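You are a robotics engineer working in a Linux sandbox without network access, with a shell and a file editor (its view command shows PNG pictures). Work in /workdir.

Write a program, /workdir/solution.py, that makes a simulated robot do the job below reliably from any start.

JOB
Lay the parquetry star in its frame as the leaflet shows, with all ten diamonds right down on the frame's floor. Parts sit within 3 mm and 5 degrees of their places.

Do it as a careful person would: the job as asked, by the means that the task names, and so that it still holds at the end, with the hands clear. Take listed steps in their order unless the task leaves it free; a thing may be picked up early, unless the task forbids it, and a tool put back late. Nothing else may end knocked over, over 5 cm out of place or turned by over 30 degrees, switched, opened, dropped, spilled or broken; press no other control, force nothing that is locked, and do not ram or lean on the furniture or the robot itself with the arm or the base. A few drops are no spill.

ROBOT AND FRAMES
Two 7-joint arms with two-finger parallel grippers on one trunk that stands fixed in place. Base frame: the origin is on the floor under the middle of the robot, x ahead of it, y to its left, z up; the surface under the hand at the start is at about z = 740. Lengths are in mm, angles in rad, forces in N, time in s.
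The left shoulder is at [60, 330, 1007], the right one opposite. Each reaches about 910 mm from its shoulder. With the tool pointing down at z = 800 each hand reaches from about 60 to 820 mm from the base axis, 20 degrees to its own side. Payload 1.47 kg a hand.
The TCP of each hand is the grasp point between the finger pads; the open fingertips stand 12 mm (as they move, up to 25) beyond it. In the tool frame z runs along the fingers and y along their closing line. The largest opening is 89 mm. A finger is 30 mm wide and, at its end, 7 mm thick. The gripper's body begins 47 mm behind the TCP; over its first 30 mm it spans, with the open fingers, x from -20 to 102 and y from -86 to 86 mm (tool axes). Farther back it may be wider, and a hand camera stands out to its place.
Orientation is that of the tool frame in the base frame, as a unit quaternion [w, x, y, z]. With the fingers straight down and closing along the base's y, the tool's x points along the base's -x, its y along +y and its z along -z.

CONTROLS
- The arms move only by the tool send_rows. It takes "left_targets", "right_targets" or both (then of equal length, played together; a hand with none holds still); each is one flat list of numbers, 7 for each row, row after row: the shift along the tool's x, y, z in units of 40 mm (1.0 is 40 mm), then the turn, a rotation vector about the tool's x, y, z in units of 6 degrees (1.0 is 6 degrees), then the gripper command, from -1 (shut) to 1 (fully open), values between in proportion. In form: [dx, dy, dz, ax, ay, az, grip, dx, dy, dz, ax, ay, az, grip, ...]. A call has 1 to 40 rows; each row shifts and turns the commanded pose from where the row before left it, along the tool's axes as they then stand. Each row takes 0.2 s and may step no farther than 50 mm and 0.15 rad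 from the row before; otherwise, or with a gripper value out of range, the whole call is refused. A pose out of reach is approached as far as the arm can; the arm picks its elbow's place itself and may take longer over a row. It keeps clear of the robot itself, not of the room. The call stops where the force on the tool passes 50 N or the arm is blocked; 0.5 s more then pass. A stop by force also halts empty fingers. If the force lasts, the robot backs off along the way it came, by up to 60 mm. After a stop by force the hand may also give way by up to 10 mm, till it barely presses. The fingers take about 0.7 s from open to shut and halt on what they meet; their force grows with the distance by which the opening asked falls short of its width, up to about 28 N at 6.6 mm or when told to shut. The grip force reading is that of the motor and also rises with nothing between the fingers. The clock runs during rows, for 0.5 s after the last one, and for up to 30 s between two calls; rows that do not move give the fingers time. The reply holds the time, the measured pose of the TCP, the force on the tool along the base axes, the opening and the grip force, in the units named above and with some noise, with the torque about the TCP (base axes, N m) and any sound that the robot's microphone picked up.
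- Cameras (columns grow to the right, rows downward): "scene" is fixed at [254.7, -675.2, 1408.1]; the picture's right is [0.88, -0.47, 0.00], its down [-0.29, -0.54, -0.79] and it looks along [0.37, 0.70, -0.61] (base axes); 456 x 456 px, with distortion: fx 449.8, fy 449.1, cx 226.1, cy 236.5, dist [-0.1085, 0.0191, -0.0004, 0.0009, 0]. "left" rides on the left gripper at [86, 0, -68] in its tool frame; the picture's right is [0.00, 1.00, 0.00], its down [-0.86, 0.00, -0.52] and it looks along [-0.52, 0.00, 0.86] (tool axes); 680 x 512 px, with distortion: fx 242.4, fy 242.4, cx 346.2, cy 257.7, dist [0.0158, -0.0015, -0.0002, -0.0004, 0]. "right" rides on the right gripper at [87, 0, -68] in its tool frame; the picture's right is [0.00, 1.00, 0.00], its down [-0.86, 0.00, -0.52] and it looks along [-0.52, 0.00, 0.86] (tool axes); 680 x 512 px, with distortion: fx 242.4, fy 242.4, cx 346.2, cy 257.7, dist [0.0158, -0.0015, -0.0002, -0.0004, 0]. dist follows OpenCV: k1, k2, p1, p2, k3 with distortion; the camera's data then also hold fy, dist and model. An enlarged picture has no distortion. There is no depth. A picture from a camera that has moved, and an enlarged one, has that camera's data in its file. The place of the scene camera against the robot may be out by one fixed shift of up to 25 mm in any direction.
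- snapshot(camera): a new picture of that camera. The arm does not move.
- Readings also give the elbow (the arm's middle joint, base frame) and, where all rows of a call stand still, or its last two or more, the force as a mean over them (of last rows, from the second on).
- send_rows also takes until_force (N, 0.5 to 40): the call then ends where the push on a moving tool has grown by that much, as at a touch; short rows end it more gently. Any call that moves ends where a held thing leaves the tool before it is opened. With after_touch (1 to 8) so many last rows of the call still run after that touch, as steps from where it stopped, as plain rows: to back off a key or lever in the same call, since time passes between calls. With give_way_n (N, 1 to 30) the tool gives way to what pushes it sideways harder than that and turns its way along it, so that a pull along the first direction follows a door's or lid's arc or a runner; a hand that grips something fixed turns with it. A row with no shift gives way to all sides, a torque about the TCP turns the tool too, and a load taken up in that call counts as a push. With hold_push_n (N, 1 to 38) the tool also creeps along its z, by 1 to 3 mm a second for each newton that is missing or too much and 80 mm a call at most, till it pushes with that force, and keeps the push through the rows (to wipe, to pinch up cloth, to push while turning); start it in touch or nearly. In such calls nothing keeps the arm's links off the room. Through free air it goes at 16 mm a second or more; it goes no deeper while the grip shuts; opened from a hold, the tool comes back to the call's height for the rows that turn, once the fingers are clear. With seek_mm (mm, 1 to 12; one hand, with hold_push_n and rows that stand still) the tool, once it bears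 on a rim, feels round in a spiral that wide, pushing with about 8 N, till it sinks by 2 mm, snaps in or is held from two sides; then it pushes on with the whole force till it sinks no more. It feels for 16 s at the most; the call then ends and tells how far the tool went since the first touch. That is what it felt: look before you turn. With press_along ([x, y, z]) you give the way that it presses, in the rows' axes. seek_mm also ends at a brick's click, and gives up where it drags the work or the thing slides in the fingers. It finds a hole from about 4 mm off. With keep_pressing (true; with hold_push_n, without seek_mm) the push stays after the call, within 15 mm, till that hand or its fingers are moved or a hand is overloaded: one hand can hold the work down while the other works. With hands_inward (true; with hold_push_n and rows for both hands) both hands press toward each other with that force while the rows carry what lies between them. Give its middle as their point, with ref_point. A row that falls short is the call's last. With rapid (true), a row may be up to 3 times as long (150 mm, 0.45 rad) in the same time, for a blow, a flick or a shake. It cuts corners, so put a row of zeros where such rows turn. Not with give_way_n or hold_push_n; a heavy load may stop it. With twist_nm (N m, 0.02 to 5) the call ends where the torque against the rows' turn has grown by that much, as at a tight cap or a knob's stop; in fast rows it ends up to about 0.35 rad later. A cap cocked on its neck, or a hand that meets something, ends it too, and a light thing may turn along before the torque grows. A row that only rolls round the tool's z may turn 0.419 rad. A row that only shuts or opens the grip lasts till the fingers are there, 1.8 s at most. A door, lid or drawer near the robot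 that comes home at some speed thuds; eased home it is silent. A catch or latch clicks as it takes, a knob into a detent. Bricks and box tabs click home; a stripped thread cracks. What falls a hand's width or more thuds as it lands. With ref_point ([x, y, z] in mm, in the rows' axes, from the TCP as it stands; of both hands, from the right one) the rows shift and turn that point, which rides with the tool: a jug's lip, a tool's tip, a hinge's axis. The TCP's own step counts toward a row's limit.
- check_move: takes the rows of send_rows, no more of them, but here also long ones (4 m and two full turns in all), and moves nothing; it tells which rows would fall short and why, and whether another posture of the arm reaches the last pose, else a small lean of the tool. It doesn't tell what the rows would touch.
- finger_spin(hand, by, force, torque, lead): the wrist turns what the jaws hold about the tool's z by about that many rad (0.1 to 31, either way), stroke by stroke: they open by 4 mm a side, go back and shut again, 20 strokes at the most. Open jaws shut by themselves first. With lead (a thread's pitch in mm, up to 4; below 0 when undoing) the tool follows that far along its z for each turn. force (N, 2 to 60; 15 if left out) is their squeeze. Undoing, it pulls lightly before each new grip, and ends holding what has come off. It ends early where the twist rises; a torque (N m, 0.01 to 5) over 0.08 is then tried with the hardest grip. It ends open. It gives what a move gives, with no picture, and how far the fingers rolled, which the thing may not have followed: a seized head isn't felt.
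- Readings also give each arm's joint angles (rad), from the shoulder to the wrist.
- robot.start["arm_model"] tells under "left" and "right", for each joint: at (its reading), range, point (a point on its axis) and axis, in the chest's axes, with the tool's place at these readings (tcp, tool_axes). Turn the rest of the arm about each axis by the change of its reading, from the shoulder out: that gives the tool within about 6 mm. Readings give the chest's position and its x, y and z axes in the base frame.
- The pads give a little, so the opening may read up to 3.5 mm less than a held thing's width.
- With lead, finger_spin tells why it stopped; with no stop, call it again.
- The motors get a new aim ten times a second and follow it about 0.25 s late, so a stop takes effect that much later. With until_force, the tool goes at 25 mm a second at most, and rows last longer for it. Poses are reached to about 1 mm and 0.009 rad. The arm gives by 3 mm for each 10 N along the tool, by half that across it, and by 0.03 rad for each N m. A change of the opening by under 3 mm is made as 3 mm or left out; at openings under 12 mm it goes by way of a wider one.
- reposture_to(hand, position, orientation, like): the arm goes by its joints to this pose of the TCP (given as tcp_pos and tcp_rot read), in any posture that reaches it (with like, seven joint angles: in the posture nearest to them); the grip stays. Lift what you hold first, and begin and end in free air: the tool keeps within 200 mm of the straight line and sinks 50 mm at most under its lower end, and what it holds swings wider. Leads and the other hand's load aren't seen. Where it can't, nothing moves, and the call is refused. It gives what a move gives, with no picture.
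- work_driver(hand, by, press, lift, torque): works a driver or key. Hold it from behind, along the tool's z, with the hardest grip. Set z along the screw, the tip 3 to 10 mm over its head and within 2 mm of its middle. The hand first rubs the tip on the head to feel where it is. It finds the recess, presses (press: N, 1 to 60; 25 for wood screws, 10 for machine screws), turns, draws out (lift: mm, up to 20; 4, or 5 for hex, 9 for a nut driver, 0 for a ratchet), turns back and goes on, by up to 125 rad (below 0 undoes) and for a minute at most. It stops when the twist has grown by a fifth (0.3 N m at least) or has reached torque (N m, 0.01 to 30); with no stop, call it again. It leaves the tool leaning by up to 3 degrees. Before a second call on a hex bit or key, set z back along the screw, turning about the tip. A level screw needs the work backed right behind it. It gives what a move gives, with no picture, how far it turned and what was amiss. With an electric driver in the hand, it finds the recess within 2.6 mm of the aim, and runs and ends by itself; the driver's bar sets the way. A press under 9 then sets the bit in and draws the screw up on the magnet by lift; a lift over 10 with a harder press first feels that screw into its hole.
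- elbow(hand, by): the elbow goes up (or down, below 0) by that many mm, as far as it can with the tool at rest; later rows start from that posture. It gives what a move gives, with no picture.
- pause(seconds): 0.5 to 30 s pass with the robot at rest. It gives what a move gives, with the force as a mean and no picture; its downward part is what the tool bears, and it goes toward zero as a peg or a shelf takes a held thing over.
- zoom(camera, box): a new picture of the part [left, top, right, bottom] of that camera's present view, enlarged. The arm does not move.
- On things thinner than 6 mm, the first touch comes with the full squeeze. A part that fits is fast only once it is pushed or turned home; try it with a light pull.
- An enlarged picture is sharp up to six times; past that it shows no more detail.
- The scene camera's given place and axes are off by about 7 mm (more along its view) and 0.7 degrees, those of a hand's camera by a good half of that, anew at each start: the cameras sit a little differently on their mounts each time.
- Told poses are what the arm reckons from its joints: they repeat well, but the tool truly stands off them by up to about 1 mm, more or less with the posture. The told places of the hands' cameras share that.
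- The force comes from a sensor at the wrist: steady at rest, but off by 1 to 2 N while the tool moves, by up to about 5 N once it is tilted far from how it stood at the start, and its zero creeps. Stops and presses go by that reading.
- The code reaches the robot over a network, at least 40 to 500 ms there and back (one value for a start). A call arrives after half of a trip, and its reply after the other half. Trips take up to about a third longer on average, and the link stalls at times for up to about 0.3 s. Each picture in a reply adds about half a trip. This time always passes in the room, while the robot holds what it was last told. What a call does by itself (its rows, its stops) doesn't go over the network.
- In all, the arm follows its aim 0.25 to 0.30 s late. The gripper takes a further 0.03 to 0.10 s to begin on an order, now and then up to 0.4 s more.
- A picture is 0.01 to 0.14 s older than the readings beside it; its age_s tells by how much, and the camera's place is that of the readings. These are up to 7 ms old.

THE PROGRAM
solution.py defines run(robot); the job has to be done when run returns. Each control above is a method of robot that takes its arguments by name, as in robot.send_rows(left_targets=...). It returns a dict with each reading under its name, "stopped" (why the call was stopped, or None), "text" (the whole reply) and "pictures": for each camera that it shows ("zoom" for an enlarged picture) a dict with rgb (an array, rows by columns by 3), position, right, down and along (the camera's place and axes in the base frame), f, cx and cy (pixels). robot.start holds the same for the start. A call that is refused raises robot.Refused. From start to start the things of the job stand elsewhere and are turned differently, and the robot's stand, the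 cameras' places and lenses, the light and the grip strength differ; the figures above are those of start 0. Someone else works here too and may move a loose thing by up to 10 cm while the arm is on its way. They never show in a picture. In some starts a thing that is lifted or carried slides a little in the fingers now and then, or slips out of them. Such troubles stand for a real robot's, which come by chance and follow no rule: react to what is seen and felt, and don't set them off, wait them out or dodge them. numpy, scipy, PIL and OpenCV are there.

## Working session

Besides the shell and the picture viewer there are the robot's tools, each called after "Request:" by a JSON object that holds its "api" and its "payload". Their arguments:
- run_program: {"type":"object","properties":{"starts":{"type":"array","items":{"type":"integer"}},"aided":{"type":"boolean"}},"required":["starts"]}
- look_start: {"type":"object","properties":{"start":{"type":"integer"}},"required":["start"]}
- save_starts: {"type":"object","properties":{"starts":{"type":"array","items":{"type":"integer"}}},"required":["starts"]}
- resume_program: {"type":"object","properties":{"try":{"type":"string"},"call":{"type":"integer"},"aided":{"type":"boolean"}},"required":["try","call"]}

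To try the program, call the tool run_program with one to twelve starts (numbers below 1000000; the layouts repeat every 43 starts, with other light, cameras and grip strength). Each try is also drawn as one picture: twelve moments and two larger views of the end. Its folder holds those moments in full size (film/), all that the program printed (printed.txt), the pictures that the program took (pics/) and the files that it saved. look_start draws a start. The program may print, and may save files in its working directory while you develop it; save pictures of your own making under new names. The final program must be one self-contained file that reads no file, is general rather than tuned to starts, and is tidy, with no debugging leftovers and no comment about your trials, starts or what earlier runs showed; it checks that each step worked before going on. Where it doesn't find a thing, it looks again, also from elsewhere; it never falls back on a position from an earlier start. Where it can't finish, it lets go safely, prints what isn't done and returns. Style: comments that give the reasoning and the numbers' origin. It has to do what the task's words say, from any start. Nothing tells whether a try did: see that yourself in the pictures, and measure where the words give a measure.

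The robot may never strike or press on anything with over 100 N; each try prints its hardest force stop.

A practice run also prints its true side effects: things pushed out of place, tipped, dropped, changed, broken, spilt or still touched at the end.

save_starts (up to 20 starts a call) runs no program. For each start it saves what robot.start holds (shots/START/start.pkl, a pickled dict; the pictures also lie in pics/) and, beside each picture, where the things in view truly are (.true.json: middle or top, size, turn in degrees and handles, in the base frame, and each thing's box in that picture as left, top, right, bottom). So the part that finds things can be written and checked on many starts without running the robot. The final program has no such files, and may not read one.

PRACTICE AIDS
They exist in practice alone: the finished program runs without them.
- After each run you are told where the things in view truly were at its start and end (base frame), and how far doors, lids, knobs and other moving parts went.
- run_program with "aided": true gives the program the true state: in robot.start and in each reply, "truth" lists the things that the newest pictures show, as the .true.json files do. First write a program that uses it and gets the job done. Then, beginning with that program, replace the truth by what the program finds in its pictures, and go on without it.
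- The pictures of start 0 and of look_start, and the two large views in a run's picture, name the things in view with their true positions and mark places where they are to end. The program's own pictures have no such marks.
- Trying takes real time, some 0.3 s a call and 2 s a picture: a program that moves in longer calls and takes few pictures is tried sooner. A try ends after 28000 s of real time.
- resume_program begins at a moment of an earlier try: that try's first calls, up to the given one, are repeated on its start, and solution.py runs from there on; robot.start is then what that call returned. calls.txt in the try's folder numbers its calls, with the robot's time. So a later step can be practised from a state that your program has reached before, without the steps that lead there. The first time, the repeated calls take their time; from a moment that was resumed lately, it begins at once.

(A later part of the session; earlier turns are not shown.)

View /workdir/m.png

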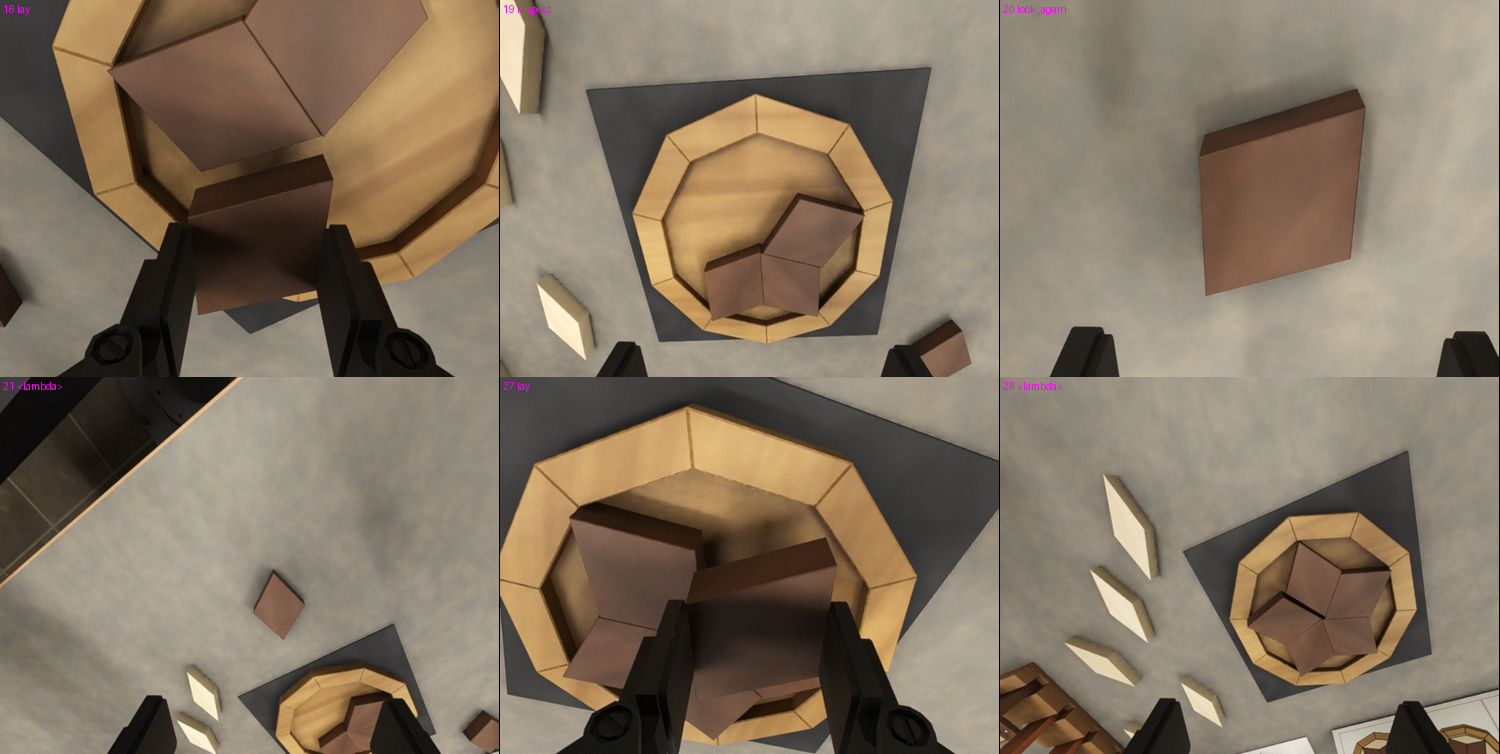

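```bash
cd /workdir; ls; ls src dev runs | head -100; wc -l src/*.py; cat src/build.sh; cat src/a_geom.py
```

```text
dev
m.png
m1.png
pics
runs
shots
solution.py
src
start0
dev:
cal_left.pkl
cal_right.pkl
e1.py
e2.py
e3.py
e4.py
lg.py
lib0.py
lib1.py
mont.py
ov.py
sm.py
t1.py
t2.py
t3.py
t4.py
t5.py
td.py
td2.py
tf.py
th.py
truth.py
v0.py
v1.py

runs:
002_start1
005_start0
006_start0
007_start0
008_start0
009_start5
010_start5
011_start0
011_start16
011_start22
011_start33
011_start36
011_start8
012_start5
013_start0
013_start22
013_start33
013_start8

src:
a_geom.py
b_view.py
build.sh
c_find.py
d_hand.py
e_collect.py
e_job.py
z_debug.py
  216 src/a_geom.py
  175 src/b_view.py
  168 src/c_find.py
  134 src/d_hand.py
   68 src/e_collect.py
  585 src/e_job.py
   49 src/z_debug.py
 1395 total
cd /workdir/src; cat a_geom.py b_view.py c_find.py d_hand.py e_job.py z_debug.py > ../solution.py; cd ..; python -c "import solution"
"""Lays the parquetry star: five broad diamonds round the middle of the frame, five slim ones between their tips.

The joints of the star are only 0.6 mm wide, finer than the cameras' told places.  So each hand first calibrates
its camera on the empty frame, and each diamond is measured against the frame in one picture while it hangs over
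its place.  It then goes in under a force limit, is pressed home, and is checked by touch and by sight.
Lengths are in mm and angles in degrees.
"""
from collections import namedtuple

import cv2
import numpy as np
from numpy.linalg import inv, norm
from scipy import ndimage
from scipy.spatial.transform import Rotation

# Heights.  The table's is given; each hand ties its own readings to them by touching the frame's floor.
TABLE = 740.0
MAT = TABLE + 3             # the thin mat under the frame
FLOOR = MAT + 8             # the frame's bottom board
RIM = FLOOR + 10
THICK = 20.0                # of a diamond
TOPS = FLOOR + THICK        # of the laid star

# Plan sizes, measured with the hand cameras.
SIDE = 50.0                 # the pattern's edge; each diamond is cut 0.3 smaller all round
INSET = 0.3
CHAMFER = 0.5               # on the diamonds' top edges only
FRAME_OUT, FRAME_IN, FRAME_CHAMFER = 97.5, 77.3, 0.8    # from the middle to the flats
MAT_HALF = 112.0

UP = np.array([0.0, 0.0, 1.0])


class Trouble(Exception):
    """A step did not end as planned; the job looks round and plans anew."""


# ---------------------------------------------------------------------------------------------------- geometry

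def turn(degrees):
    """Rotation matrix of a rotation vector in degrees."""
    return cv2.Rodrigues(np.radians(np.asarray(degrees, float)))[0]


def turn_of(R):
    return np.degrees(Rotation.from_matrix(R).as_rotvec())


def pose(place, R=np.eye(3)):
    T = np.eye(4)
    T[:3, :3], T[:3, 3] = R, place
    return T


def flat(x, y, z, yaw):
    return pose([x, y, z], turn([0, 0, yaw]))


def apply(T, points):
    return np.asarray(points, float) @ T[:3, :3].T + T[:3, 3]


def nudge(T, step):
    """T shifted along, and turned about, its own axes."""
    return T @ pose(step[:3], turn(step[3:6]))


def heading(degrees):
    return np.array([np.cos(np.radians(degrees)), np.sin(np.radians(degrees))])


def bearing(v):
    return np.degrees(np.arctan2(v[1], v[0]))


def wrap(degrees, period=360.0):
    return (degrees + period / 2) % period - period / 2


def tilt_of(T):
    return np.degrees(np.arccos(min(abs(T[2, 2]), 1.0)))


def tool_pose(q):
    """q = x, y, z, yaw, lean (about the closing line), roll.  With all angles 0 the fingers point down."""
    return pose(q[:3], turn([0, 0, q[3]]) @ turn([0, 180 + q[4], 0]) @ turn([q[5], 0, 0]))


def tool_angles(T, near_yaw):
    """The inverse of tool_pose, with the yaw nearest to the given one."""
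    yaw, lean, roll = Rotation.from_matrix(turn([0, 180, 0]) @ T[:3, :3]).as_euler('ZYX', degrees=True)
    return np.r_[T[:3, 3], near_yaw + wrap(-yaw - near_yaw), lean, roll]


class Prism:
    """A convex outline (anticlockwise) drawn up from z0 to z1."""

    def __init__(self, outline, z0, z1):
        self.outline = np.array(outline, float)
        self.n = len(self.outline)
        along = np.roll(self.outline, -1, 0) - self.outline
        out = np.c_[along[:, 1], -along[:, 0]] / norm(along, axis=1)[:, None]
        self.normals = np.r_[np.c_[out, np.zeros(self.n)], [UP, -UP]]
        self.levels = np.r_[(out * self.outline).sum(1), z1, -z0]
        self.corners = np.r_[np.c_[self.outline, np.full(self.n, z1)], np.c_[self.outline, np.full(self.n, z0)]]

    def outside_by(self, points):
        """How far points lie outside the nearest face's plane (below 0: inside)."""
        return (points @ self.normals.T - self.levels).max(-1)

    def hides(self, eye, points, grow):
        """Which sight lines from eye to points pass through the prism, grown all round."""
        room = self.levels + grow - self.normals @ eye
        rate = (points - eye) @ self.normals.T
        t = room / np.where(rate == 0, 1e-9, rate)
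        return np.maximum(np.where(rate < 0, t, 0).max(1), 0) < np.minimum(np.where(rate >= 0, t, 1).min(1), 1)

    def edges(self, eye):
        """The edges seen from eye as (start, end, slack, side).  A chamfer in view may show either of its two lines,
        so it is given by its middle, and slack is the way from there to them.  Upright edges belong to no side."""
        front, n, C, edges = self.normals @ eye > self.levels, self.n, self.corners, []
        for i, N in enumerate(self.normals[:n]):
            j = (i + 1) % n
            if front[i] or front[n]:
                edges.append((*chamfered(C[i], C[j], N, CHAMFER, eye), i))
            if front[i] or front[n + 1]:
                edges.append((C[n + i], C[n + j], 0 * N, i))
            if front[i] != front[j]:
                edges.append((C[j], C[n + j], 0 * N, -1))
        return edges


def chamfered(a, b, normal, size, eye):
    if (normal + UP) @ (eye - a) > 0:
        return a - size * (normal + UP) / 2, b - size * (normal + UP) / 2, size * (normal - UP) / 2
    return a - size * normal, b - size * normal, 0 * normal


def box(x0, x1, y0, y1, z0, z1):
    return Prism([[x0, y0], [x1, y0], [x1, y1], [x0, y1]], z0, z1)


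class Diamond(Prism):
    """A kind of diamond, about its middle, with x along its long diagonal."""

    def __init__(self, name, half_angle):
        self.name, self.half_angle = name, half_angle
        h = np.radians(half_angle)
        self.long = SIDE * np.cos(h) - INSET / np.sin(h)
        self.short = self.long * np.tan(h)
        self.width = SIDE * np.sin(2 * h) - 2 * INSET       # between parallel sides
        super().__init__([[self.long, 0], [0, self.short], [-self.long, 0], [0, -self.short]], -THICK / 2, THICK / 2)


BROAD, SLIM = Diamond('broad', 36.0), Diamond('slim', 18.0)
Piece = namedtuple('Piece', 'kind T')

# The frame's own axes: origin in its middle at the rim's height, x through the corner farthest from the robot.
FRAME, HOLLOW = (Prism([heading(36 * i) * flats / np.cos(np.radians(18)) for i in range(10)], low - RIM, 0)
                 for flats, low in ((FRAME_OUT, MAT), (FRAME_IN, FLOOR)))


RIM_PARTS = [Prism([FRAME.outline[i - 1], FRAME.outline[i], HOLLOW.outline[i], HOLLOW.outline[i - 1]], MAT - RIM, 0)
             for i in range(10)]

# The leaflet's places, in its order.  The broad diamonds meet in the middle, the first at the far right and each
# next one anticlockwise, so that one tip of the star points at the robot; the slim ones follow from the far side on.
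LEVEL = FLOOR + THICK / 2 - RIM
PLACES = ([Piece(BROAD, flat(*(SIDE * np.cos(np.radians(36)) * heading(a)), LEVEL, a)) for a in range(-36, 324, 72)]
          + [Piece(SLIM, flat(*(SIDE * (1 + np.sin(np.radians(18))) * heading(a)), LEVEL, a + 90)) for a in range(0, 360, 72)])


def occluders(frame, pieces):
    """The rim and the pieces as things that hide others; a little shrunk, so that a flush neighbour's edge shows."""
    return [(part, frame, -0.3) for part in RIM_PARTS] + [(kind, T, -0.3) for kind, T in pieces]


def frame_edges(eye):
    """The frame's outline, and the inner edge of its rim."""
    edges = []
    for i in range(10):
        j, N = (i + 1) % 10, FRAME.normals[i]
        if N @ eye > FRAME.levels[i]:
            edges.append((FRAME.corners[10 + i], FRAME.corners[10 + j], 0 * N, i))
        elif (N + UP) @ (eye - FRAME.corners[i]) > 0:
            edges.append((FRAME.corners[i] - FRAME_CHAMFER * UP, FRAME.corners[j] - FRAME_CHAMFER * UP, 0 * N, i))
        else:
            edges.append((*chamfered(FRAME.corners[i], FRAME.corners[j], N, FRAME_CHAMFER, eye), i))
        edges.append((*chamfered(HOLLOW.corners[i], HOLLOW.corners[j], -N, FRAME_CHAMFER, eye), 10 + i))
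    return edges


def tip_length(gap):
    """How far the fingertips stand beyond the TCP (they swing on links; measured by touching a flat top)."""
    return np.interp(gap, [0, 29, 48, 62, 89], [24.4, 25.0, 23.3, 20.7, 12.4])


def gripper_parts(gap):
    """Boxes round the gripper in its own axes: the body, then each finger's end, shank, knuckle and links."""
    tip, half = tip_length(gap), gap / 2
    parts = [box(-25, 30, -60, 60, -200, -47)]
    for side in (1, -1):
        for x, y0, y1, z0, z1 in ((15, half + 1, half + 8, tip - 40, tip), (15, half + 1, half + 13, tip - 55, tip - 15),
                                  (17, half + 3, half + 32, tip - 62, tip - 36), (17, half + 5, 90, -70, tip - 55)):
            parts.append(box(-x, x, *sorted((side * y0, side * y1)), z0, z1))
    return parts


def gripper_points(gap):
    """Points on the gripper's outside, in its own axes: fingers and links, then the body and the camera."""
    tip, half = tip_length(gap), gap / 2
    rings = [(-15, 15, half, tip), (-15, 15, half + 7, tip), (-15, 15, half + 13, tip - 15),
             (-17, 17, half + 32, tip - 36), (-20, 20, half + 42, -25), (-20, 20, half + 42, -77),
             (-20, 110, 50, -47), (-40, 110, 50, -77), (-40, 110, 15, -77), (-45, 110, 50, -180)]
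    return np.array([(x, side * y, z) for x0, x1, y, z in rings for x in np.linspace(x0, x1, 7) for side in (1, -1)])
```

```bash
cd /workdir; cat src/b_view.py
```

```text
# ---------------------------------------------------------------------------------------------------- pictures

class View:
    """One picture with its camera.  blocks lists what stands in the way, as (prism, pose, margin)."""

    def __init__(self, picture, offset, mount, blocks):
        self.rgb = picture['rgb'].astype(np.float32)
        axes = Rotation.from_matrix(np.c_[picture['right'], picture['down'], picture['along']]).as_matrix()
        self.told = pose(np.array(picture['position']) - offset, axes)
        self.T = nudge(self.told, mount)
        self.f = np.array([picture['f'], picture.get('fy', picture['f'])])
        self.c = np.array([picture['cx'], picture['cy']])
        self.dist = picture.get('dist', np.zeros(5))
        self.blocks = blocks

    @property
    def eye(self):
        return self.T[:3, 3]

    def project(self, points, T=None):
        T = self.T if T is None else T
        p = (np.asarray(points, float) - T[:3, 3]) @ T[:3, :3]
        depth = np.maximum(p[..., 2], 1e-3)
        x, y = p[..., 0] / depth, p[..., 1] / depth
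        k1, k2, p1, p2 = self.dist[:4]
        if k1:
            r = np.minimum(x * x + y * y, 4)
            x, y = (x * (1 + k1 * r + k2 * r * r) + 2 * p1 * x * y + p2 * (r + 2 * x * x),
                    y * (1 + k1 * r + k2 * r * r) + 2 * p2 * x * y + p1 * (r + 2 * y * y))
        return np.stack([x, y], -1) * self.f + self.c

    def shows(self, points, others=()):
        """Which points are inside the picture with nothing known before them."""
        u = self.project(points)
        ok = ((u > 4) & (u < np.array(self.rgb.shape[1::-1]) - 5)).all(1)
        for prism, T, margin in list(self.blocks) + list(others):
            back = inv(T)
            ok &= ~prism.hides(apply(back, self.eye), apply(back, points), margin)
        return ok

    def sample(self, image, u):
        u = u.astype(np.float32)
        return cv2.remap(image, u[..., 0], u[..., 1], cv2.INTER_LINEAR, borderMode=cv2.BORDER_REPLICATE)

    def tones(self, frame=None):
        """Redness, yellowness and brightness of each pixel, as logarithms against the bare table, which takes out
        colour cast and exposure.  Off the mat, the table is most of what lies within 250 mm of the camera."""
        grid = Grid(self.eye, (250, 250), 4.0)
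        colours, shown = grid.plan(self, self.rgb, TABLE)
        if frame is not None:
            shown &= np.abs(apply(inv(frame), grid.points(RIM))[..., :2]).max(2) > MAT_HALF
        table = np.median(colours[shown] if shown.any() else self.rgb.reshape(-1, 3), 0)
        r, g, b = np.moveaxis(np.log((cv2.GaussianBlur(self.rgb, (0, 0), 1.0) + 2) / (table + 2)), 2, 0)
        return np.dstack([r - g, g - b, g]).astype(np.float32)

    def slopes(self):
        """For each pixel: how strong an edge it lies on, and the direction of that edge's normal."""
        root = np.sqrt(self.rgb + 4)
        gx, gy = (ndimage.gaussian_filter(root, (1, 1, 0), order=order) for order in ((0, 1, 0), (1, 0, 0)))
        c, s = (cv2.GaussianBlur(m.mean(2), (0, 0), 1.0) for m in (gx * gx - gy * gy, 2 * gx * gy))
        return np.sqrt(np.hypot(c, s)), np.arctan2(s, c) / 2

    def find_edges(self, points, directions, reach):
        """Searches up to reach mm across each expected edge point.  Gives the pixels found, the edges' normals
        in the picture, their strengths and the pixels to a mm."""
        u = self.project(points)
        along = self.project(points + 0.5 * directions) - u
        along /= norm(along, axis=1)[:, None] + 1e-9
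        across = np.c_[-along[:, 1], along[:, 0]]
        scale = self.f[0] / np.maximum((points - self.eye) @ self.T[:3, 2], 1)
        window = np.maximum(reach * scale, 1.6)[:, None]
        half = int(2 * window.max()) + 9
        steps = np.arange(-half, half + 1) * 0.5
        profile = np.mean([self.sample(self.rgb, (u + k * along)[:, None] + steps[:, None] * across[:, None])
                           for k in range(-3, 4)], 0) + 4
        # The lens blurs light, not grey values: only with the gamma of 2.2 undone is the steepest point the edge.
        slope = ndimage.gaussian_filter1d(profile ** 2.2, 1.6, axis=1, order=1) / 2.2
        grey = slope.mean(2, keepdims=True)
        steep = np.sqrt(grey[..., 0] ** 2 + 3 * ((slope - grey) ** 2).sum(2))
        strength = steep * ndimage.gaussian_filter1d(profile.mean(2), 8, axis=1) ** -1.7
        peak = (steep >= np.roll(steep, 1, 1)) & (steep > np.roll(steep, -1, 1)) & (np.abs(steps) <= window)
        score = strength * peak * np.exp(-(steps / window) ** 2)
        best, rows = np.clip(score.argmax(1), 1, len(steps) - 2), np.arange(len(u))
        a, b, c = (steep[rows, best + k] for k in (-1, 0, 1))
        shift = steps[best] + 0.25 * np.clip((a - c) / np.minimum(a - 2 * b + c, -1e-9), -1, 1)
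        return u + shift[:, None] * across, across, np.where(score[rows, best] > 0, strength[rows, best], 0), scale


def edge_points(edges):
    """Points every 2 mm along edges, clear of their ends: places, directions, slacks, and (side, edge number)."""
    rows = []
    for number, (a, b, slack, side) in enumerate(edges):
        length = norm(b - a)
        t = np.linspace(1.5, length - 1.5, max(2, int(length / 2) - 1))[:, None]
        rows.append(np.c_[a + t * (b - a) / length, np.tile(np.r_[(b - a) / length, slack, side, number], (len(t), 1))])
    return np.split(np.concatenate(rows), [3, 6, 9], axis=1)


Fit = namedtuple('Fit', 'x share sides')
FAINT = 0.08    # edges weaker than this are no stronger than a picture's grain


def fit_edges(views, model, edges_of, spread, reaches, others=()):
    """Fits the numbers x for which model(x), a (camera pose, body pose) for each view, lays a body's edges on
    those in the pictures.  spread is how far each number is expected from 0; the search narrows through reaches.
    Gives x, the share of the outline that was found in place, and how many sides were in view.  A side counts by the
    better of its edges, as its face may be as bright as the top or as dark as its shadow."""
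    prior = np.diag(np.asarray(spread, float) ** -2.0)
    x = np.zeros(len(prior))
    for reach in reaches:
        seen = []
        for number, (view, (camera, T)) in enumerate(zip(views, model(x))):
            view.T = camera
            rows = edge_points(edges_of(apply(inv(T), view.eye)))
            shown = view.shows(apply(T, rows[0]), others)
            if shown.sum() < 10:
                return Fit(x, 0.0, 0)
            points, directions, slacks, labels = (r[shown] for r in rows)
            u, across, strength, scale = view.find_edges(apply(T, points), directions @ T[:3, :3].T,
                                                         reach + norm(slacks, axis=1))
            slack = view.project(apply(T, points + slacks)) - view.project(apply(T, points))
            seen.append((points, u, across / scale[:, None], strength, np.abs((slack * across).sum(1)) / scale, scale,
                         np.c_[np.full(len(u), number), labels]))

        def misses(x):
            return np.concatenate([((view.project(apply(T, s[0]), camera) - s[1]) * s[2]).sum(1)
                                   for view, (camera, T), s in zip(views, model(x), seen)])

        strength, slack, scale, labels = (np.concatenate([s[k] for s in seen]) for k in (3, 4, 5, 6))
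        miss, start = misses(x), x
        J = np.stack([(misses(x + 1e-3 * d) - miss) / 1e-3 for d in np.eye(len(x))], 1)
        # Neighbouring points share their errors, so about 20 of them count as one measurement.
        trust = np.clip(strength / 0.3, 0, 1) * (strength > FAINT) / (20 * (0.05 ** 2 + slack ** 2 + (0.1 * reach) ** 2))
        for width in (0.7, 0.7, 0.4, 0.4, 0.4, 0.4):
            w = trust / (1 + ((miss + J @ (x - start)) / (width * reach + 2 * slack)) ** 2) ** 2
            x = np.linalg.solve(J.T @ (J * w[:, None]) + prior, J.T @ (w * (J @ start - miss)))
    # Washed-out highlights spread by up to a pixel.
    in_place = (strength > FAINT) & (np.abs(misses(x)) < 0.25 + slack + 1.0 / scale)
    sides = {}
    for label in np.unique(labels, axis=0):
        on_edge = in_place[(labels == label).all(1)]
        if label[1] >= 0 and len(on_edge) >= 6:
            sides[tuple(label[:2])] = max(sides.get(tuple(label[:2]), 0), on_edge.mean())
    return Fit(x, np.mean(list(sides.values()) or 0), len(sides))


def fit_pose(views, T, edges_of, spread, reaches, others=()):
    """fit_edges for the pose of one body near T; the result holds the pose in place of x."""
    cameras = [view.T for view in views]
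    fit = fit_edges(views, lambda x: [(camera, nudge(T, x)) for camera in cameras], edges_of, spread, reaches, others)
    return fit._replace(x=nudge(T, fit.x))


class Grid:
    """Square cells over a part of the table; rows go with x and columns with y."""

    def __init__(self, middle, half, cell):
        self.origin, self.cell = np.asarray(middle[:2], float) - half, cell
        self.shape = tuple((2 * np.asarray(half) / cell).astype(int) + 1)
        self.xy = np.moveaxis(np.indices(self.shape), 0, 2) * cell + self.origin

    def points(self, z):
        return np.dstack([self.xy, np.full(self.shape, z)])

    def index(self, points):
        cells = np.rint((np.asarray(points)[..., :2] - self.origin) / self.cell).astype(int)
        return np.clip(cells[..., 0], 0, self.shape[0] - 1), np.clip(cells[..., 1], 0, self.shape[1] - 1)

    def plan(self, view, image, z):
        """The image as a plan of the level z, and which of its cells the view shows."""
        points = self.points(z)
        return view.sample(image, view.project(points)), view.shows(points.reshape(-1, 3)).reshape(self.shape)
```

```bash
cd /workdir; cat src/c_find.py
```

```text
# ------------------------------------------------------------------------------------------- finding the things

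def spot_frame(view):
    """The frame's pose in a wide view, or None: a disc of yellow wood of its size with none just around it."""
    grid = Grid(view.eye + [150, 0, 0], (350, 500), 3.0)
    tones, shown = grid.plan(view, view.tones(), RIM)
    wood = ((tones[..., 0] > 0.03) & (tones[..., 1] > 0.12) & shown).astype(np.float32)
    radius = norm(np.indices((81, 81)) - 40, axis=0) * grid.cell

    def share(area):
        area = area.astype(np.float32)
        return cv2.filter2D(wood, -1, area) / np.maximum(cv2.filter2D(shown.astype(np.float32), -1, area), area.sum() / 2)

    score = share((radius > FRAME_IN) & (radius < FRAME_OUT)) - share((radius > FRAME_OUT + 8) & (radius < FRAME_OUT + 20))
    x, y = grid.xy[np.unravel_index(score.argmax(), grid.shape)]
    fits = [fit_pose([view], flat(x, y, RIM, yaw), frame_edges, [10, 10, 8, 0.4, 0.4, 10], (8, 4, 2, 1))
            for yaw in (-12, 0, 12)]
    best = max(fits, key=lambda fit: fit.share)
    if score.max() < 0.4 or best.share < 0.5:
        return None
    return flat(*best.x[:2, 3], RIM, wrap(bearing(best.x[:, 0]), 36))


def has_colour(kind, tones):
    """Loose bounds on a kind's colour, wide enough for its top in a hand's shadow: the broad diamonds are
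    red-brown and less yellow than the frame, the slim ones are pale and a little yellow."""
    red, yellow, bright = np.moveaxis(tones, -1, 0)
    if kind is BROAD:
        return (red > 0.08) & (yellow < red + 0.04) & (bright < 0.15)
    return (red < 0.11) & (yellow < 0.3) & (bright + 3 * np.maximum(yellow, 0) > 0.13)


def face_points(kind, inset, z):
    """25 points spread over a diamond's section at the level z, inset from its sides."""
    size = 1 - 2 * inset / kind.width
    u, v = np.meshgrid(*[np.linspace(-size / 2, size / 2, 5)] * 2)
    return np.c_[(u + v).ravel() * kind.long, (u - v).ravel() * kind.short, np.full(25, z)]


def disc(radius):
    return (norm(np.indices((2 * int(radius) + 1,) * 2) - int(radius), axis=0) <= radius + 0.3).astype(np.uint8)


class Relief:
    """A map of the heights of all that is known to be on the table."""

    def __init__(self, frame, pieces):
        self.grid = Grid(frame[:2, 3], (450, 650), 2.0)
        self.height = np.full(self.grid.shape, TABLE, np.float32)
        cells = self.around(frame, 1.5 * MAT_HALF)
        local = apply(inv(frame), self.grid.points(RIM - 1)[cells])
        self.height[cells] = np.select([HOLLOW.outside_by(local) < 0, FRAME.outside_by(local) < 0,
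                                        np.abs(local[..., :2]).max(2) < MAT_HALF], [FLOOR, RIM, MAT], TABLE)
        for kind, T in pieces:
            cells = self.around(T, kind.long + THICK)
            # Along each cell's plumb line, the faces that look up bound the piece from above, the others from below.
            normals = kind.normals @ T[:3, :3].T
            rise = np.where(np.abs(normals[:, 2]) < 1e-6, 1e-6, normals[:, 2])
            z = (kind.levels - (self.grid.xy[cells] - T[:2, 3]) @ normals[:, :2].T) / rise + T[2, 3]
            top, bottom = z[..., rise > 0].min(2), z[..., rise < 0].max(2)
            self.height[cells] = np.maximum(self.height[cells], np.where(top > bottom, top, 0))

    def around(self, T, radius):
        (i0, j0), (i1, j1) = self.grid.index(T[:2, 3] - radius), self.grid.index(T[:2, 3] + radius)
        return np.s_[i0:i1 + 1, j0:j1 + 1]

    def under(self, points):
        return self.height[self.grid.index(points)]


def bare_table(view, tones, grid):
    """The cells seen to be bare: the largest patch of the table's own hue that no sharp edge crosses.
    Shadows are darker but soft, so they count as table."""
    plan, shown = grid.plan(view, tones, TABLE)
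    edges, _ = grid.plan(view, view.slopes()[0], TABLE)
    plain = shown & (np.abs(plan[..., 0]) < 0.08) & (np.abs(plan[..., 1]) < 0.1) & (edges < 0.1)
    labels, count = ndimage.label(cv2.morphologyEx(plain.astype(np.uint8), cv2.MORPH_OPEN, disc(2)))
    if not count:
        return plain & False
    return labels == 1 + np.bincount(labels.ravel())[1:].argmax()


# A diamond's twelve edges: their two corners and their two faces, numbered as in Prism.
EDGE_ENDS = np.array([(i + a, (i + b) % 4 + c) for a, b, c in ((0, 1, 0), (4, 1, 4), (0, 0, 4)) for i in range(4)])
EDGE_FACES = np.array([(i, other) for i in range(4) for other in (4, 5, (i - 1) % 4)]).reshape(4, 3, 2)
EDGE_FACES = EDGE_FACES.transpose(1, 0, 2).reshape(12, 2)

LYING = [turn([0, 0, yaw]) for yaw in np.arange(0, 180, 7.5)]
LEANING = [turn([*(tilt * heading(way)), 0]) @ R for R in LYING for tilt, ways in ((10, 6), (20, 10), (31, 14))
           for way in np.arange(ways) * 360 / ways]


class Search:
    """Finds diamonds in one view: tries the poses in which one could rest where its colour shows, keeps those whose
    edges lie near edges of the picture, and fits these exactly."""

    def __init__(self, view, frame):
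        self.view, self.frame = view, frame
        self.tones = view.tones(frame)
        strength, direction = view.slopes()
        strength = np.clip((strength - 0.04) / 0.12, 0, 1)
        # One map for each 15 degrees of direction, widened by the 2 to 3 mm that a tried pose may be off.
        scale = view.f[0] / (view.eye[2] - TABLE)
        self.maps = np.array([cv2.GaussianBlur(cv2.dilate(
            (strength * np.maximum(np.cos(2 * (direction - np.radians(15 * k))), 0) ** 4).astype(np.float32),
            disc(1.2 * scale)), (0, 0), 1.2 * scale) for k in range(12)])

    def pixels(self, u):
        size = self.maps.shape[1:]
        return np.clip(u[..., 1].astype(int), 0, size[0] - 1), np.clip(u[..., 0].astype(int), 0, size[1] - 1)

    def support(self, kind, places, R):
        """For a diamond turned by R at each of the places: the share of its edges' length that lies on edges."""
        corners = self.view.project(places[:, None] + kind.corners @ R.T)
        front = (self.view.eye - places) @ R @ kind.normals.T > kind.levels
        a, b = corners[:, EDGE_ENDS[:, 0]], corners[:, EDGE_ENDS[:, 1]]
        weight = norm(b - a, axis=2) * front[:, EDGE_FACES].any(2)
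        k = np.rint(np.degrees(np.arctan2((b - a)[..., 0], (a - b)[..., 1])) / 15).astype(int) % 12
        found = sum(self.maps[(k, *self.pixels(a + t * (b - a) + 0.5))] for t in (0.15, 0.5, 0.85)) / 3
        sides = (found * (weight > 0))[:, :8].reshape(-1, 2, 4).max(1)
        return (sides.mean(1) + sides.min(1) + (found * weight).sum(1) / weight.sum(1)) / 3

    def coloured(self, kind, T, others):
        """The share of the top face that has the kind's colour."""
        points = apply(T, face_points(kind, 4, THICK / 2))
        points = points[self.view.shows(points, others)]
        return has_colour(kind, self.tones[self.pixels(self.view.project(points))]).mean() if len(points) > 5 else 0.0

    def confirm(self, kind, T, known, reaches=(4, 2, 1, 0.5)):
        """The piece fitted near T, or None.  One that seems to lie flat is held to that."""
        others = occluders(self.frame, known)
        lean = 0.3 + 0.4 * tilt_of(T)
        fit = fit_pose([self.view], T, kind.edges, [5, 5, 1 + lean, lean, lean, 6], reaches, others)
        score = self.support(kind, fit.x[None, :3, 3], fit.x[:3, :3])[0]
        colour = self.coloured(kind, fit.x, others)
        trace('confirm', kind.name, fit.x[:3, 3], tilt_of(fit.x), fit.share, fit.sides, score, colour)
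        if fit.share < 0.8 or fit.sides < 3 or score < 0.7 or colour < 0.6:
            return None
        return Piece(kind, fit.x)

    def find(self, kind, known, seeds, turns=LYING):
        """The diamonds of a kind with their middles over the seeds (x, y), besides the known ones; best first."""
        relief = Relief(self.frame, known)
        colour = cv2.blur(has_colour(kind, self.tones).astype(np.float32), (5, 5)) > 0.7
        seeds = np.c_[seeds, relief.under(seeds) + THICK]
        seeds = seeds[self.view.shows(seeds)]
        seeds = seeds[colour[self.pixels(self.view.project(seeds))]]
        tried = []
        for R in turns if len(seeds) else []:
            foot = face_points(kind, 3, -THICK / 2) @ R.T
            places = np.c_[seeds[:, :2], (relief.under(seeds[:, None] + foot) - foot[:, 2]).max(1)]
            score = self.support(kind, places, R)
            tried += [(score[i], pose(places[i], R)) for i in np.argsort(-score)[:40] if score[i] > 0.5]
        found, failed = [], []
        for score, T in sorted(tried, key=lambda t: -t[0]):
            if len(failed) > 12:
                break
            if (any(norm(T[:3, 3] - p.T[:3, 3]) < 20 for p in found)
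                    or sum(norm(T[:3, 3] - F[:3, 3]) < 12 for F in failed) > 1):
                continue
            piece = self.confirm(kind, T, known + found)
            if piece:
                found.append(piece)
            else:
                failed.append(T)
        return found
```

```bash
cd /workdir; cat src/d_hand.py; cat src/z_debug.py
```

```text
# ------------------------------------------------------------------------------------------------------- hands

WIDE = 88.8     # the fully open gap


class Hand:
    """One arm with its camera.  Poses are q as in tool_pose, in axes that both hands share."""

    def __init__(self, robot, name):
        self.robot, self.name = robot, name
        self.side = 1 if name == 'left' else -1
        self.shoulder = np.array([60.0, 330.0 * self.side, 1007.0])
        self.offset = np.zeros(3)       # told places less shared ones
        self.mount = np.zeros(6)        # the camera's true pose against its told one
        self.opening = WIDE
        self.aim = np.zeros(6)
        self.read(robot.start)
        self.aim = self.q
        # Out of the other hand's way and above all that stands on the table.
        self.rest = np.array([340.0, 350.0 * self.side, 1010.0, 30.0 * self.side, 0, 0])

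    def read(self, reply):
        w, x, y, z = reply[self.name + '_tcp_rot']
        self.T = pose(np.array(reply[self.name + '_tcp_pos']) - self.offset, Rotation.from_quat([x, y, z, w]).as_matrix())
        self.q = tool_angles(self.T, self.aim[3])
        self.gap = reply[self.name + '_finger_gap']
        self.force = np.array(reply[self.name + '_force'])

    def shift_axes(self, step):
        self.offset = self.offset + step
        self.aim, self.q = (np.r_[q[:3] - step, q[3:]] for q in (self.aim, self.q))
        self.T = tool_pose(self.q)

    def rows(self, start, path, step, turn_step=8.0):
        """Rows from start through the poses of path.  The angles run evenly, so the wrist turns the way meant."""
        rows, grip = [], 2 * self.opening / WIDE - 1
        for end in path:
            count = int(np.ceil(max(norm(end[:3] - start[:3]) / step, norm(end[3:] - start[3:]) / turn_step, 1)))
            poses = [tool_pose(q) for q in np.linspace(start, end, count + 1)]
            for a, b in zip(poses, poses[1:]):
                change = inv(a) @ b
                rows.append([*(change[:3, 3] / 40), *(turn_of(change[:3, :3]) / 6), grip])
            start = end
        return rows

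    def targets(self, rows):
        return {self.name + '_targets': [float(v) for row in rows for v in row]}

    def send(self, path, step, **options):
        """Plays the path; gives why it was stopped, or None."""
        rows = self.rows(self.aim, path, step)
        self.aim = np.array(path[-1], float)
        for first in range(0, len(rows), 40):
            reply = self.robot.send_rows(**self.targets(rows[first:first + 40]), **options)
            self.read(reply)
            if reply['stopped']:
                self.aim = self.q
                return reply['stopped']
        return None

    def move(self, *path, step=45.0):
        """A move through free air, with a still row at its end for the arm to catch up."""
        path = [np.asarray(q, float) for q in path]
        stopped = self.send(path + path[-1:], step)
        if not stopped and norm(self.q[:3] - self.aim[:3]) > 2:
            stopped = self.send(path[-1:] * 3, step)
        if stopped or norm(self.q[:3] - self.aim[:3]) > 5 or norm(self.q[3:] - self.aim[3:]) > 3:
            self.aim = self.q
            raise Trouble('the %s arm did not get where it was sent (%s)' % (self.name, stopped))

    def settle(self, q):
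        """Moves to q as exactly as the arm can.  Its aim is rounded to about 1 mm and half a degree, while its
        readings are good to 0.1 mm, so what is left is tried off in a few small steps."""
        self.move(q, step=3.0)
        for _ in range(4):
            left = q - self.q
            if norm(left[:2]) < 0.4 and abs(left[3]) < 0.3:
                break
            self.move(q + np.clip(self.aim - q + 0.8 * left * [1, 1, 0, 1, 0, 0], -1.3, 1.3))

    def stretch(self, q):
        """What the arm has left of its reach at q.  From the arm model: the wrist lies 247 mm behind the TCP and
        76 mm off the tool's axis, and upper arm and forearm span 648 mm."""
        z = tool_pose(q)[:3, 2]
        way = q[:3] - 247 * z - self.shoulder
        return 648 - np.hypot(way @ z, norm(way - (way @ z) * z) - 76)

    def wrist(self, q):
        """How far the tool is turned from the direction of the arm, towards the other hand."""
        return self.side * (q[3] - bearing(q[:2] - self.shoulder[:2]))

    def angles_for(self, T):
        """q for the tool pose T, or None where the arm is too short or the wrist would pass its stop, which is
        near a turn of 0."""
        q = tool_angles(T, bearing(T[:2, 3] - self.shoulder[:2]) + 130 * self.side)
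        return q if self.stretch(q) > 5 and 12 < self.wrist(q) < 240 else None

    def at_height(self, z):
        return np.r_[self.aim[:2], z, self.aim[3:]]

    def grip(self, opening):
        self.opening = opening
        self.send([self.aim], 1.0)

    def feel(self, z, force=3.0, step=1.5):
        """Sinks towards the height z; tells whether a touch ended that.  3 N is just over the sensor's error."""
        return self.send([self.at_height(z)], step, until_force=force) is not None

    def go_home(self):
        """Goes to rest in the posture with the elbow up and the wrist near one end of its turn (that of the start's
        readings), from which rows can turn the tool towards the other hand by most of a full turn."""
        x, y, z, w = Rotation.from_matrix(tool_pose(self.rest)[:3, :3]).as_quat()
        like = [0.0, -0.3, 0.0, 2.1, 0.0, 1.3, -2.5]
        reply = self.robot.reposture_to(hand=self.name, position=[float(v) for v in self.rest[:3] + self.offset],
                                        orientation=[float(v) for v in (w, x, y, z)], like=like)
        self.aim = self.rest
        self.read(reply)
        self.aim = self.q

    def look(self, points=None, part=None):
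        """A picture: the whole view, the given part of it, or the part that holds the given points."""
        blocks = [(prism, self.T, 1.0) for prism in gripper_parts(self.gap)]
        if points is not None:
            # The camera's place and lens as the task gives them; the margin covers how they vary.
            p = apply(inv(self.T @ pose([86.5, 0, -68], np.c_[[0, 1, 0], [-0.855, 0, -0.519], [-0.519, 0, 0.855]])), points)
            u = p[:, :2] / np.maximum(p[:, 2:], 1) * 242.4 + [346, 258]
            part = np.r_[np.clip(u.min(0) - 15, 0, [600, 452]), np.clip(u.max(0) + 15, [80, 60], [680, 512])]
        if part is None:
            picture = self.robot.snapshot(camera=self.name)['pictures'][self.name]
        else:
            picture = self.robot.zoom(camera=self.name, box=[int(v) for v in part])['pictures']['zoom']
        return View(picture, self.offset, self.mount, blocks)


# ---- practice only
import pickle as _pk, sys as _sys, traceback as _tb, time as _time
LOG = []; NOTE = {}; TR = []
def _f(v):
    if isinstance(v, (float, np.floating)): return '%.2f' % v
    if isinstance(v, np.ndarray): return '[' + ' '.join('%.1f' % x for x in v.ravel()) + ']'
    if isinstance(v, (list, tuple)): return '(' + ' '.join(_f(x) for x in v) + ')'
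    return str(v)
def trace(*a): TR.append('c%d p%d ' % (NOTE.get('calls', 0), len(LOG) - 1) + ' '.join(_f(v) for v in a))
_look = Hand.look
_vinit = View.__init__
def _vi(self, picture, *a):
    _vinit(self, picture, *a); self._pic = picture
View.__init__ = _vi
def _lk(self, *a, **k):
    v = _look(self, *a, **k); p = dict(v._pic)
    p['rgb'] = cv2.imencode('.png', np.asarray(p['rgb']))[1]
    f = _sys._getframe(1); tag = f.f_code.co_name
    if tag == 'look_down': tag = _sys._getframe(2).f_code.co_name
    j = NOTE.get('job')
    LOG.append(dict(h=self.name, tag=tag, pic=p, offset=self.offset.copy(), mount=self.mount.copy(), T=self.T.copy(), q=self.q.copy(), gap=self.gap,
                    frame=j.frame, laid=set(j.laid), loose=[(k.name, T) for k, T in j.loose], held=j.held and (j.held.kind.name, j.held.T)))
    return v
Hand.look = _lk
class _Spy:
    def __init__(s, r): s._r = r; s.start = r.start; s.Refused = r.Refused
    def __getattr__(s, n):
        def call(**k):
            NOTE['calls'] = NOTE.get('calls', 0) + 1
            r = getattr(s._r, n)(**k)
            if r.get('stopped') and 'until_force' not in k: trace('STOPPED', r['stopped'])
            if n == 'check_move' and 'fall short' in r['text']: trace('SHORT', r['text'][:200])
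            return r
        return call
_print = print
def print(*a):
    trace('PRINT', *a); _print(*a)
_run = run
def run(robot):
    t0 = _time.process_time()
    try:
        _run(_Spy(robot))
    except Exception:
        print(_tb.format_exc())
    j = NOTE.pop('job'); NOTE.update(frame=j.frame, free=j.free, bare=j.bare)
    trace('cpu', _time.process_time() - t0)
    open('trace.txt', 'w').write('\n'.join(TR) + '\n')
    _pk.dump((LOG, NOTE), open('log.pkl', 'wb'))
```

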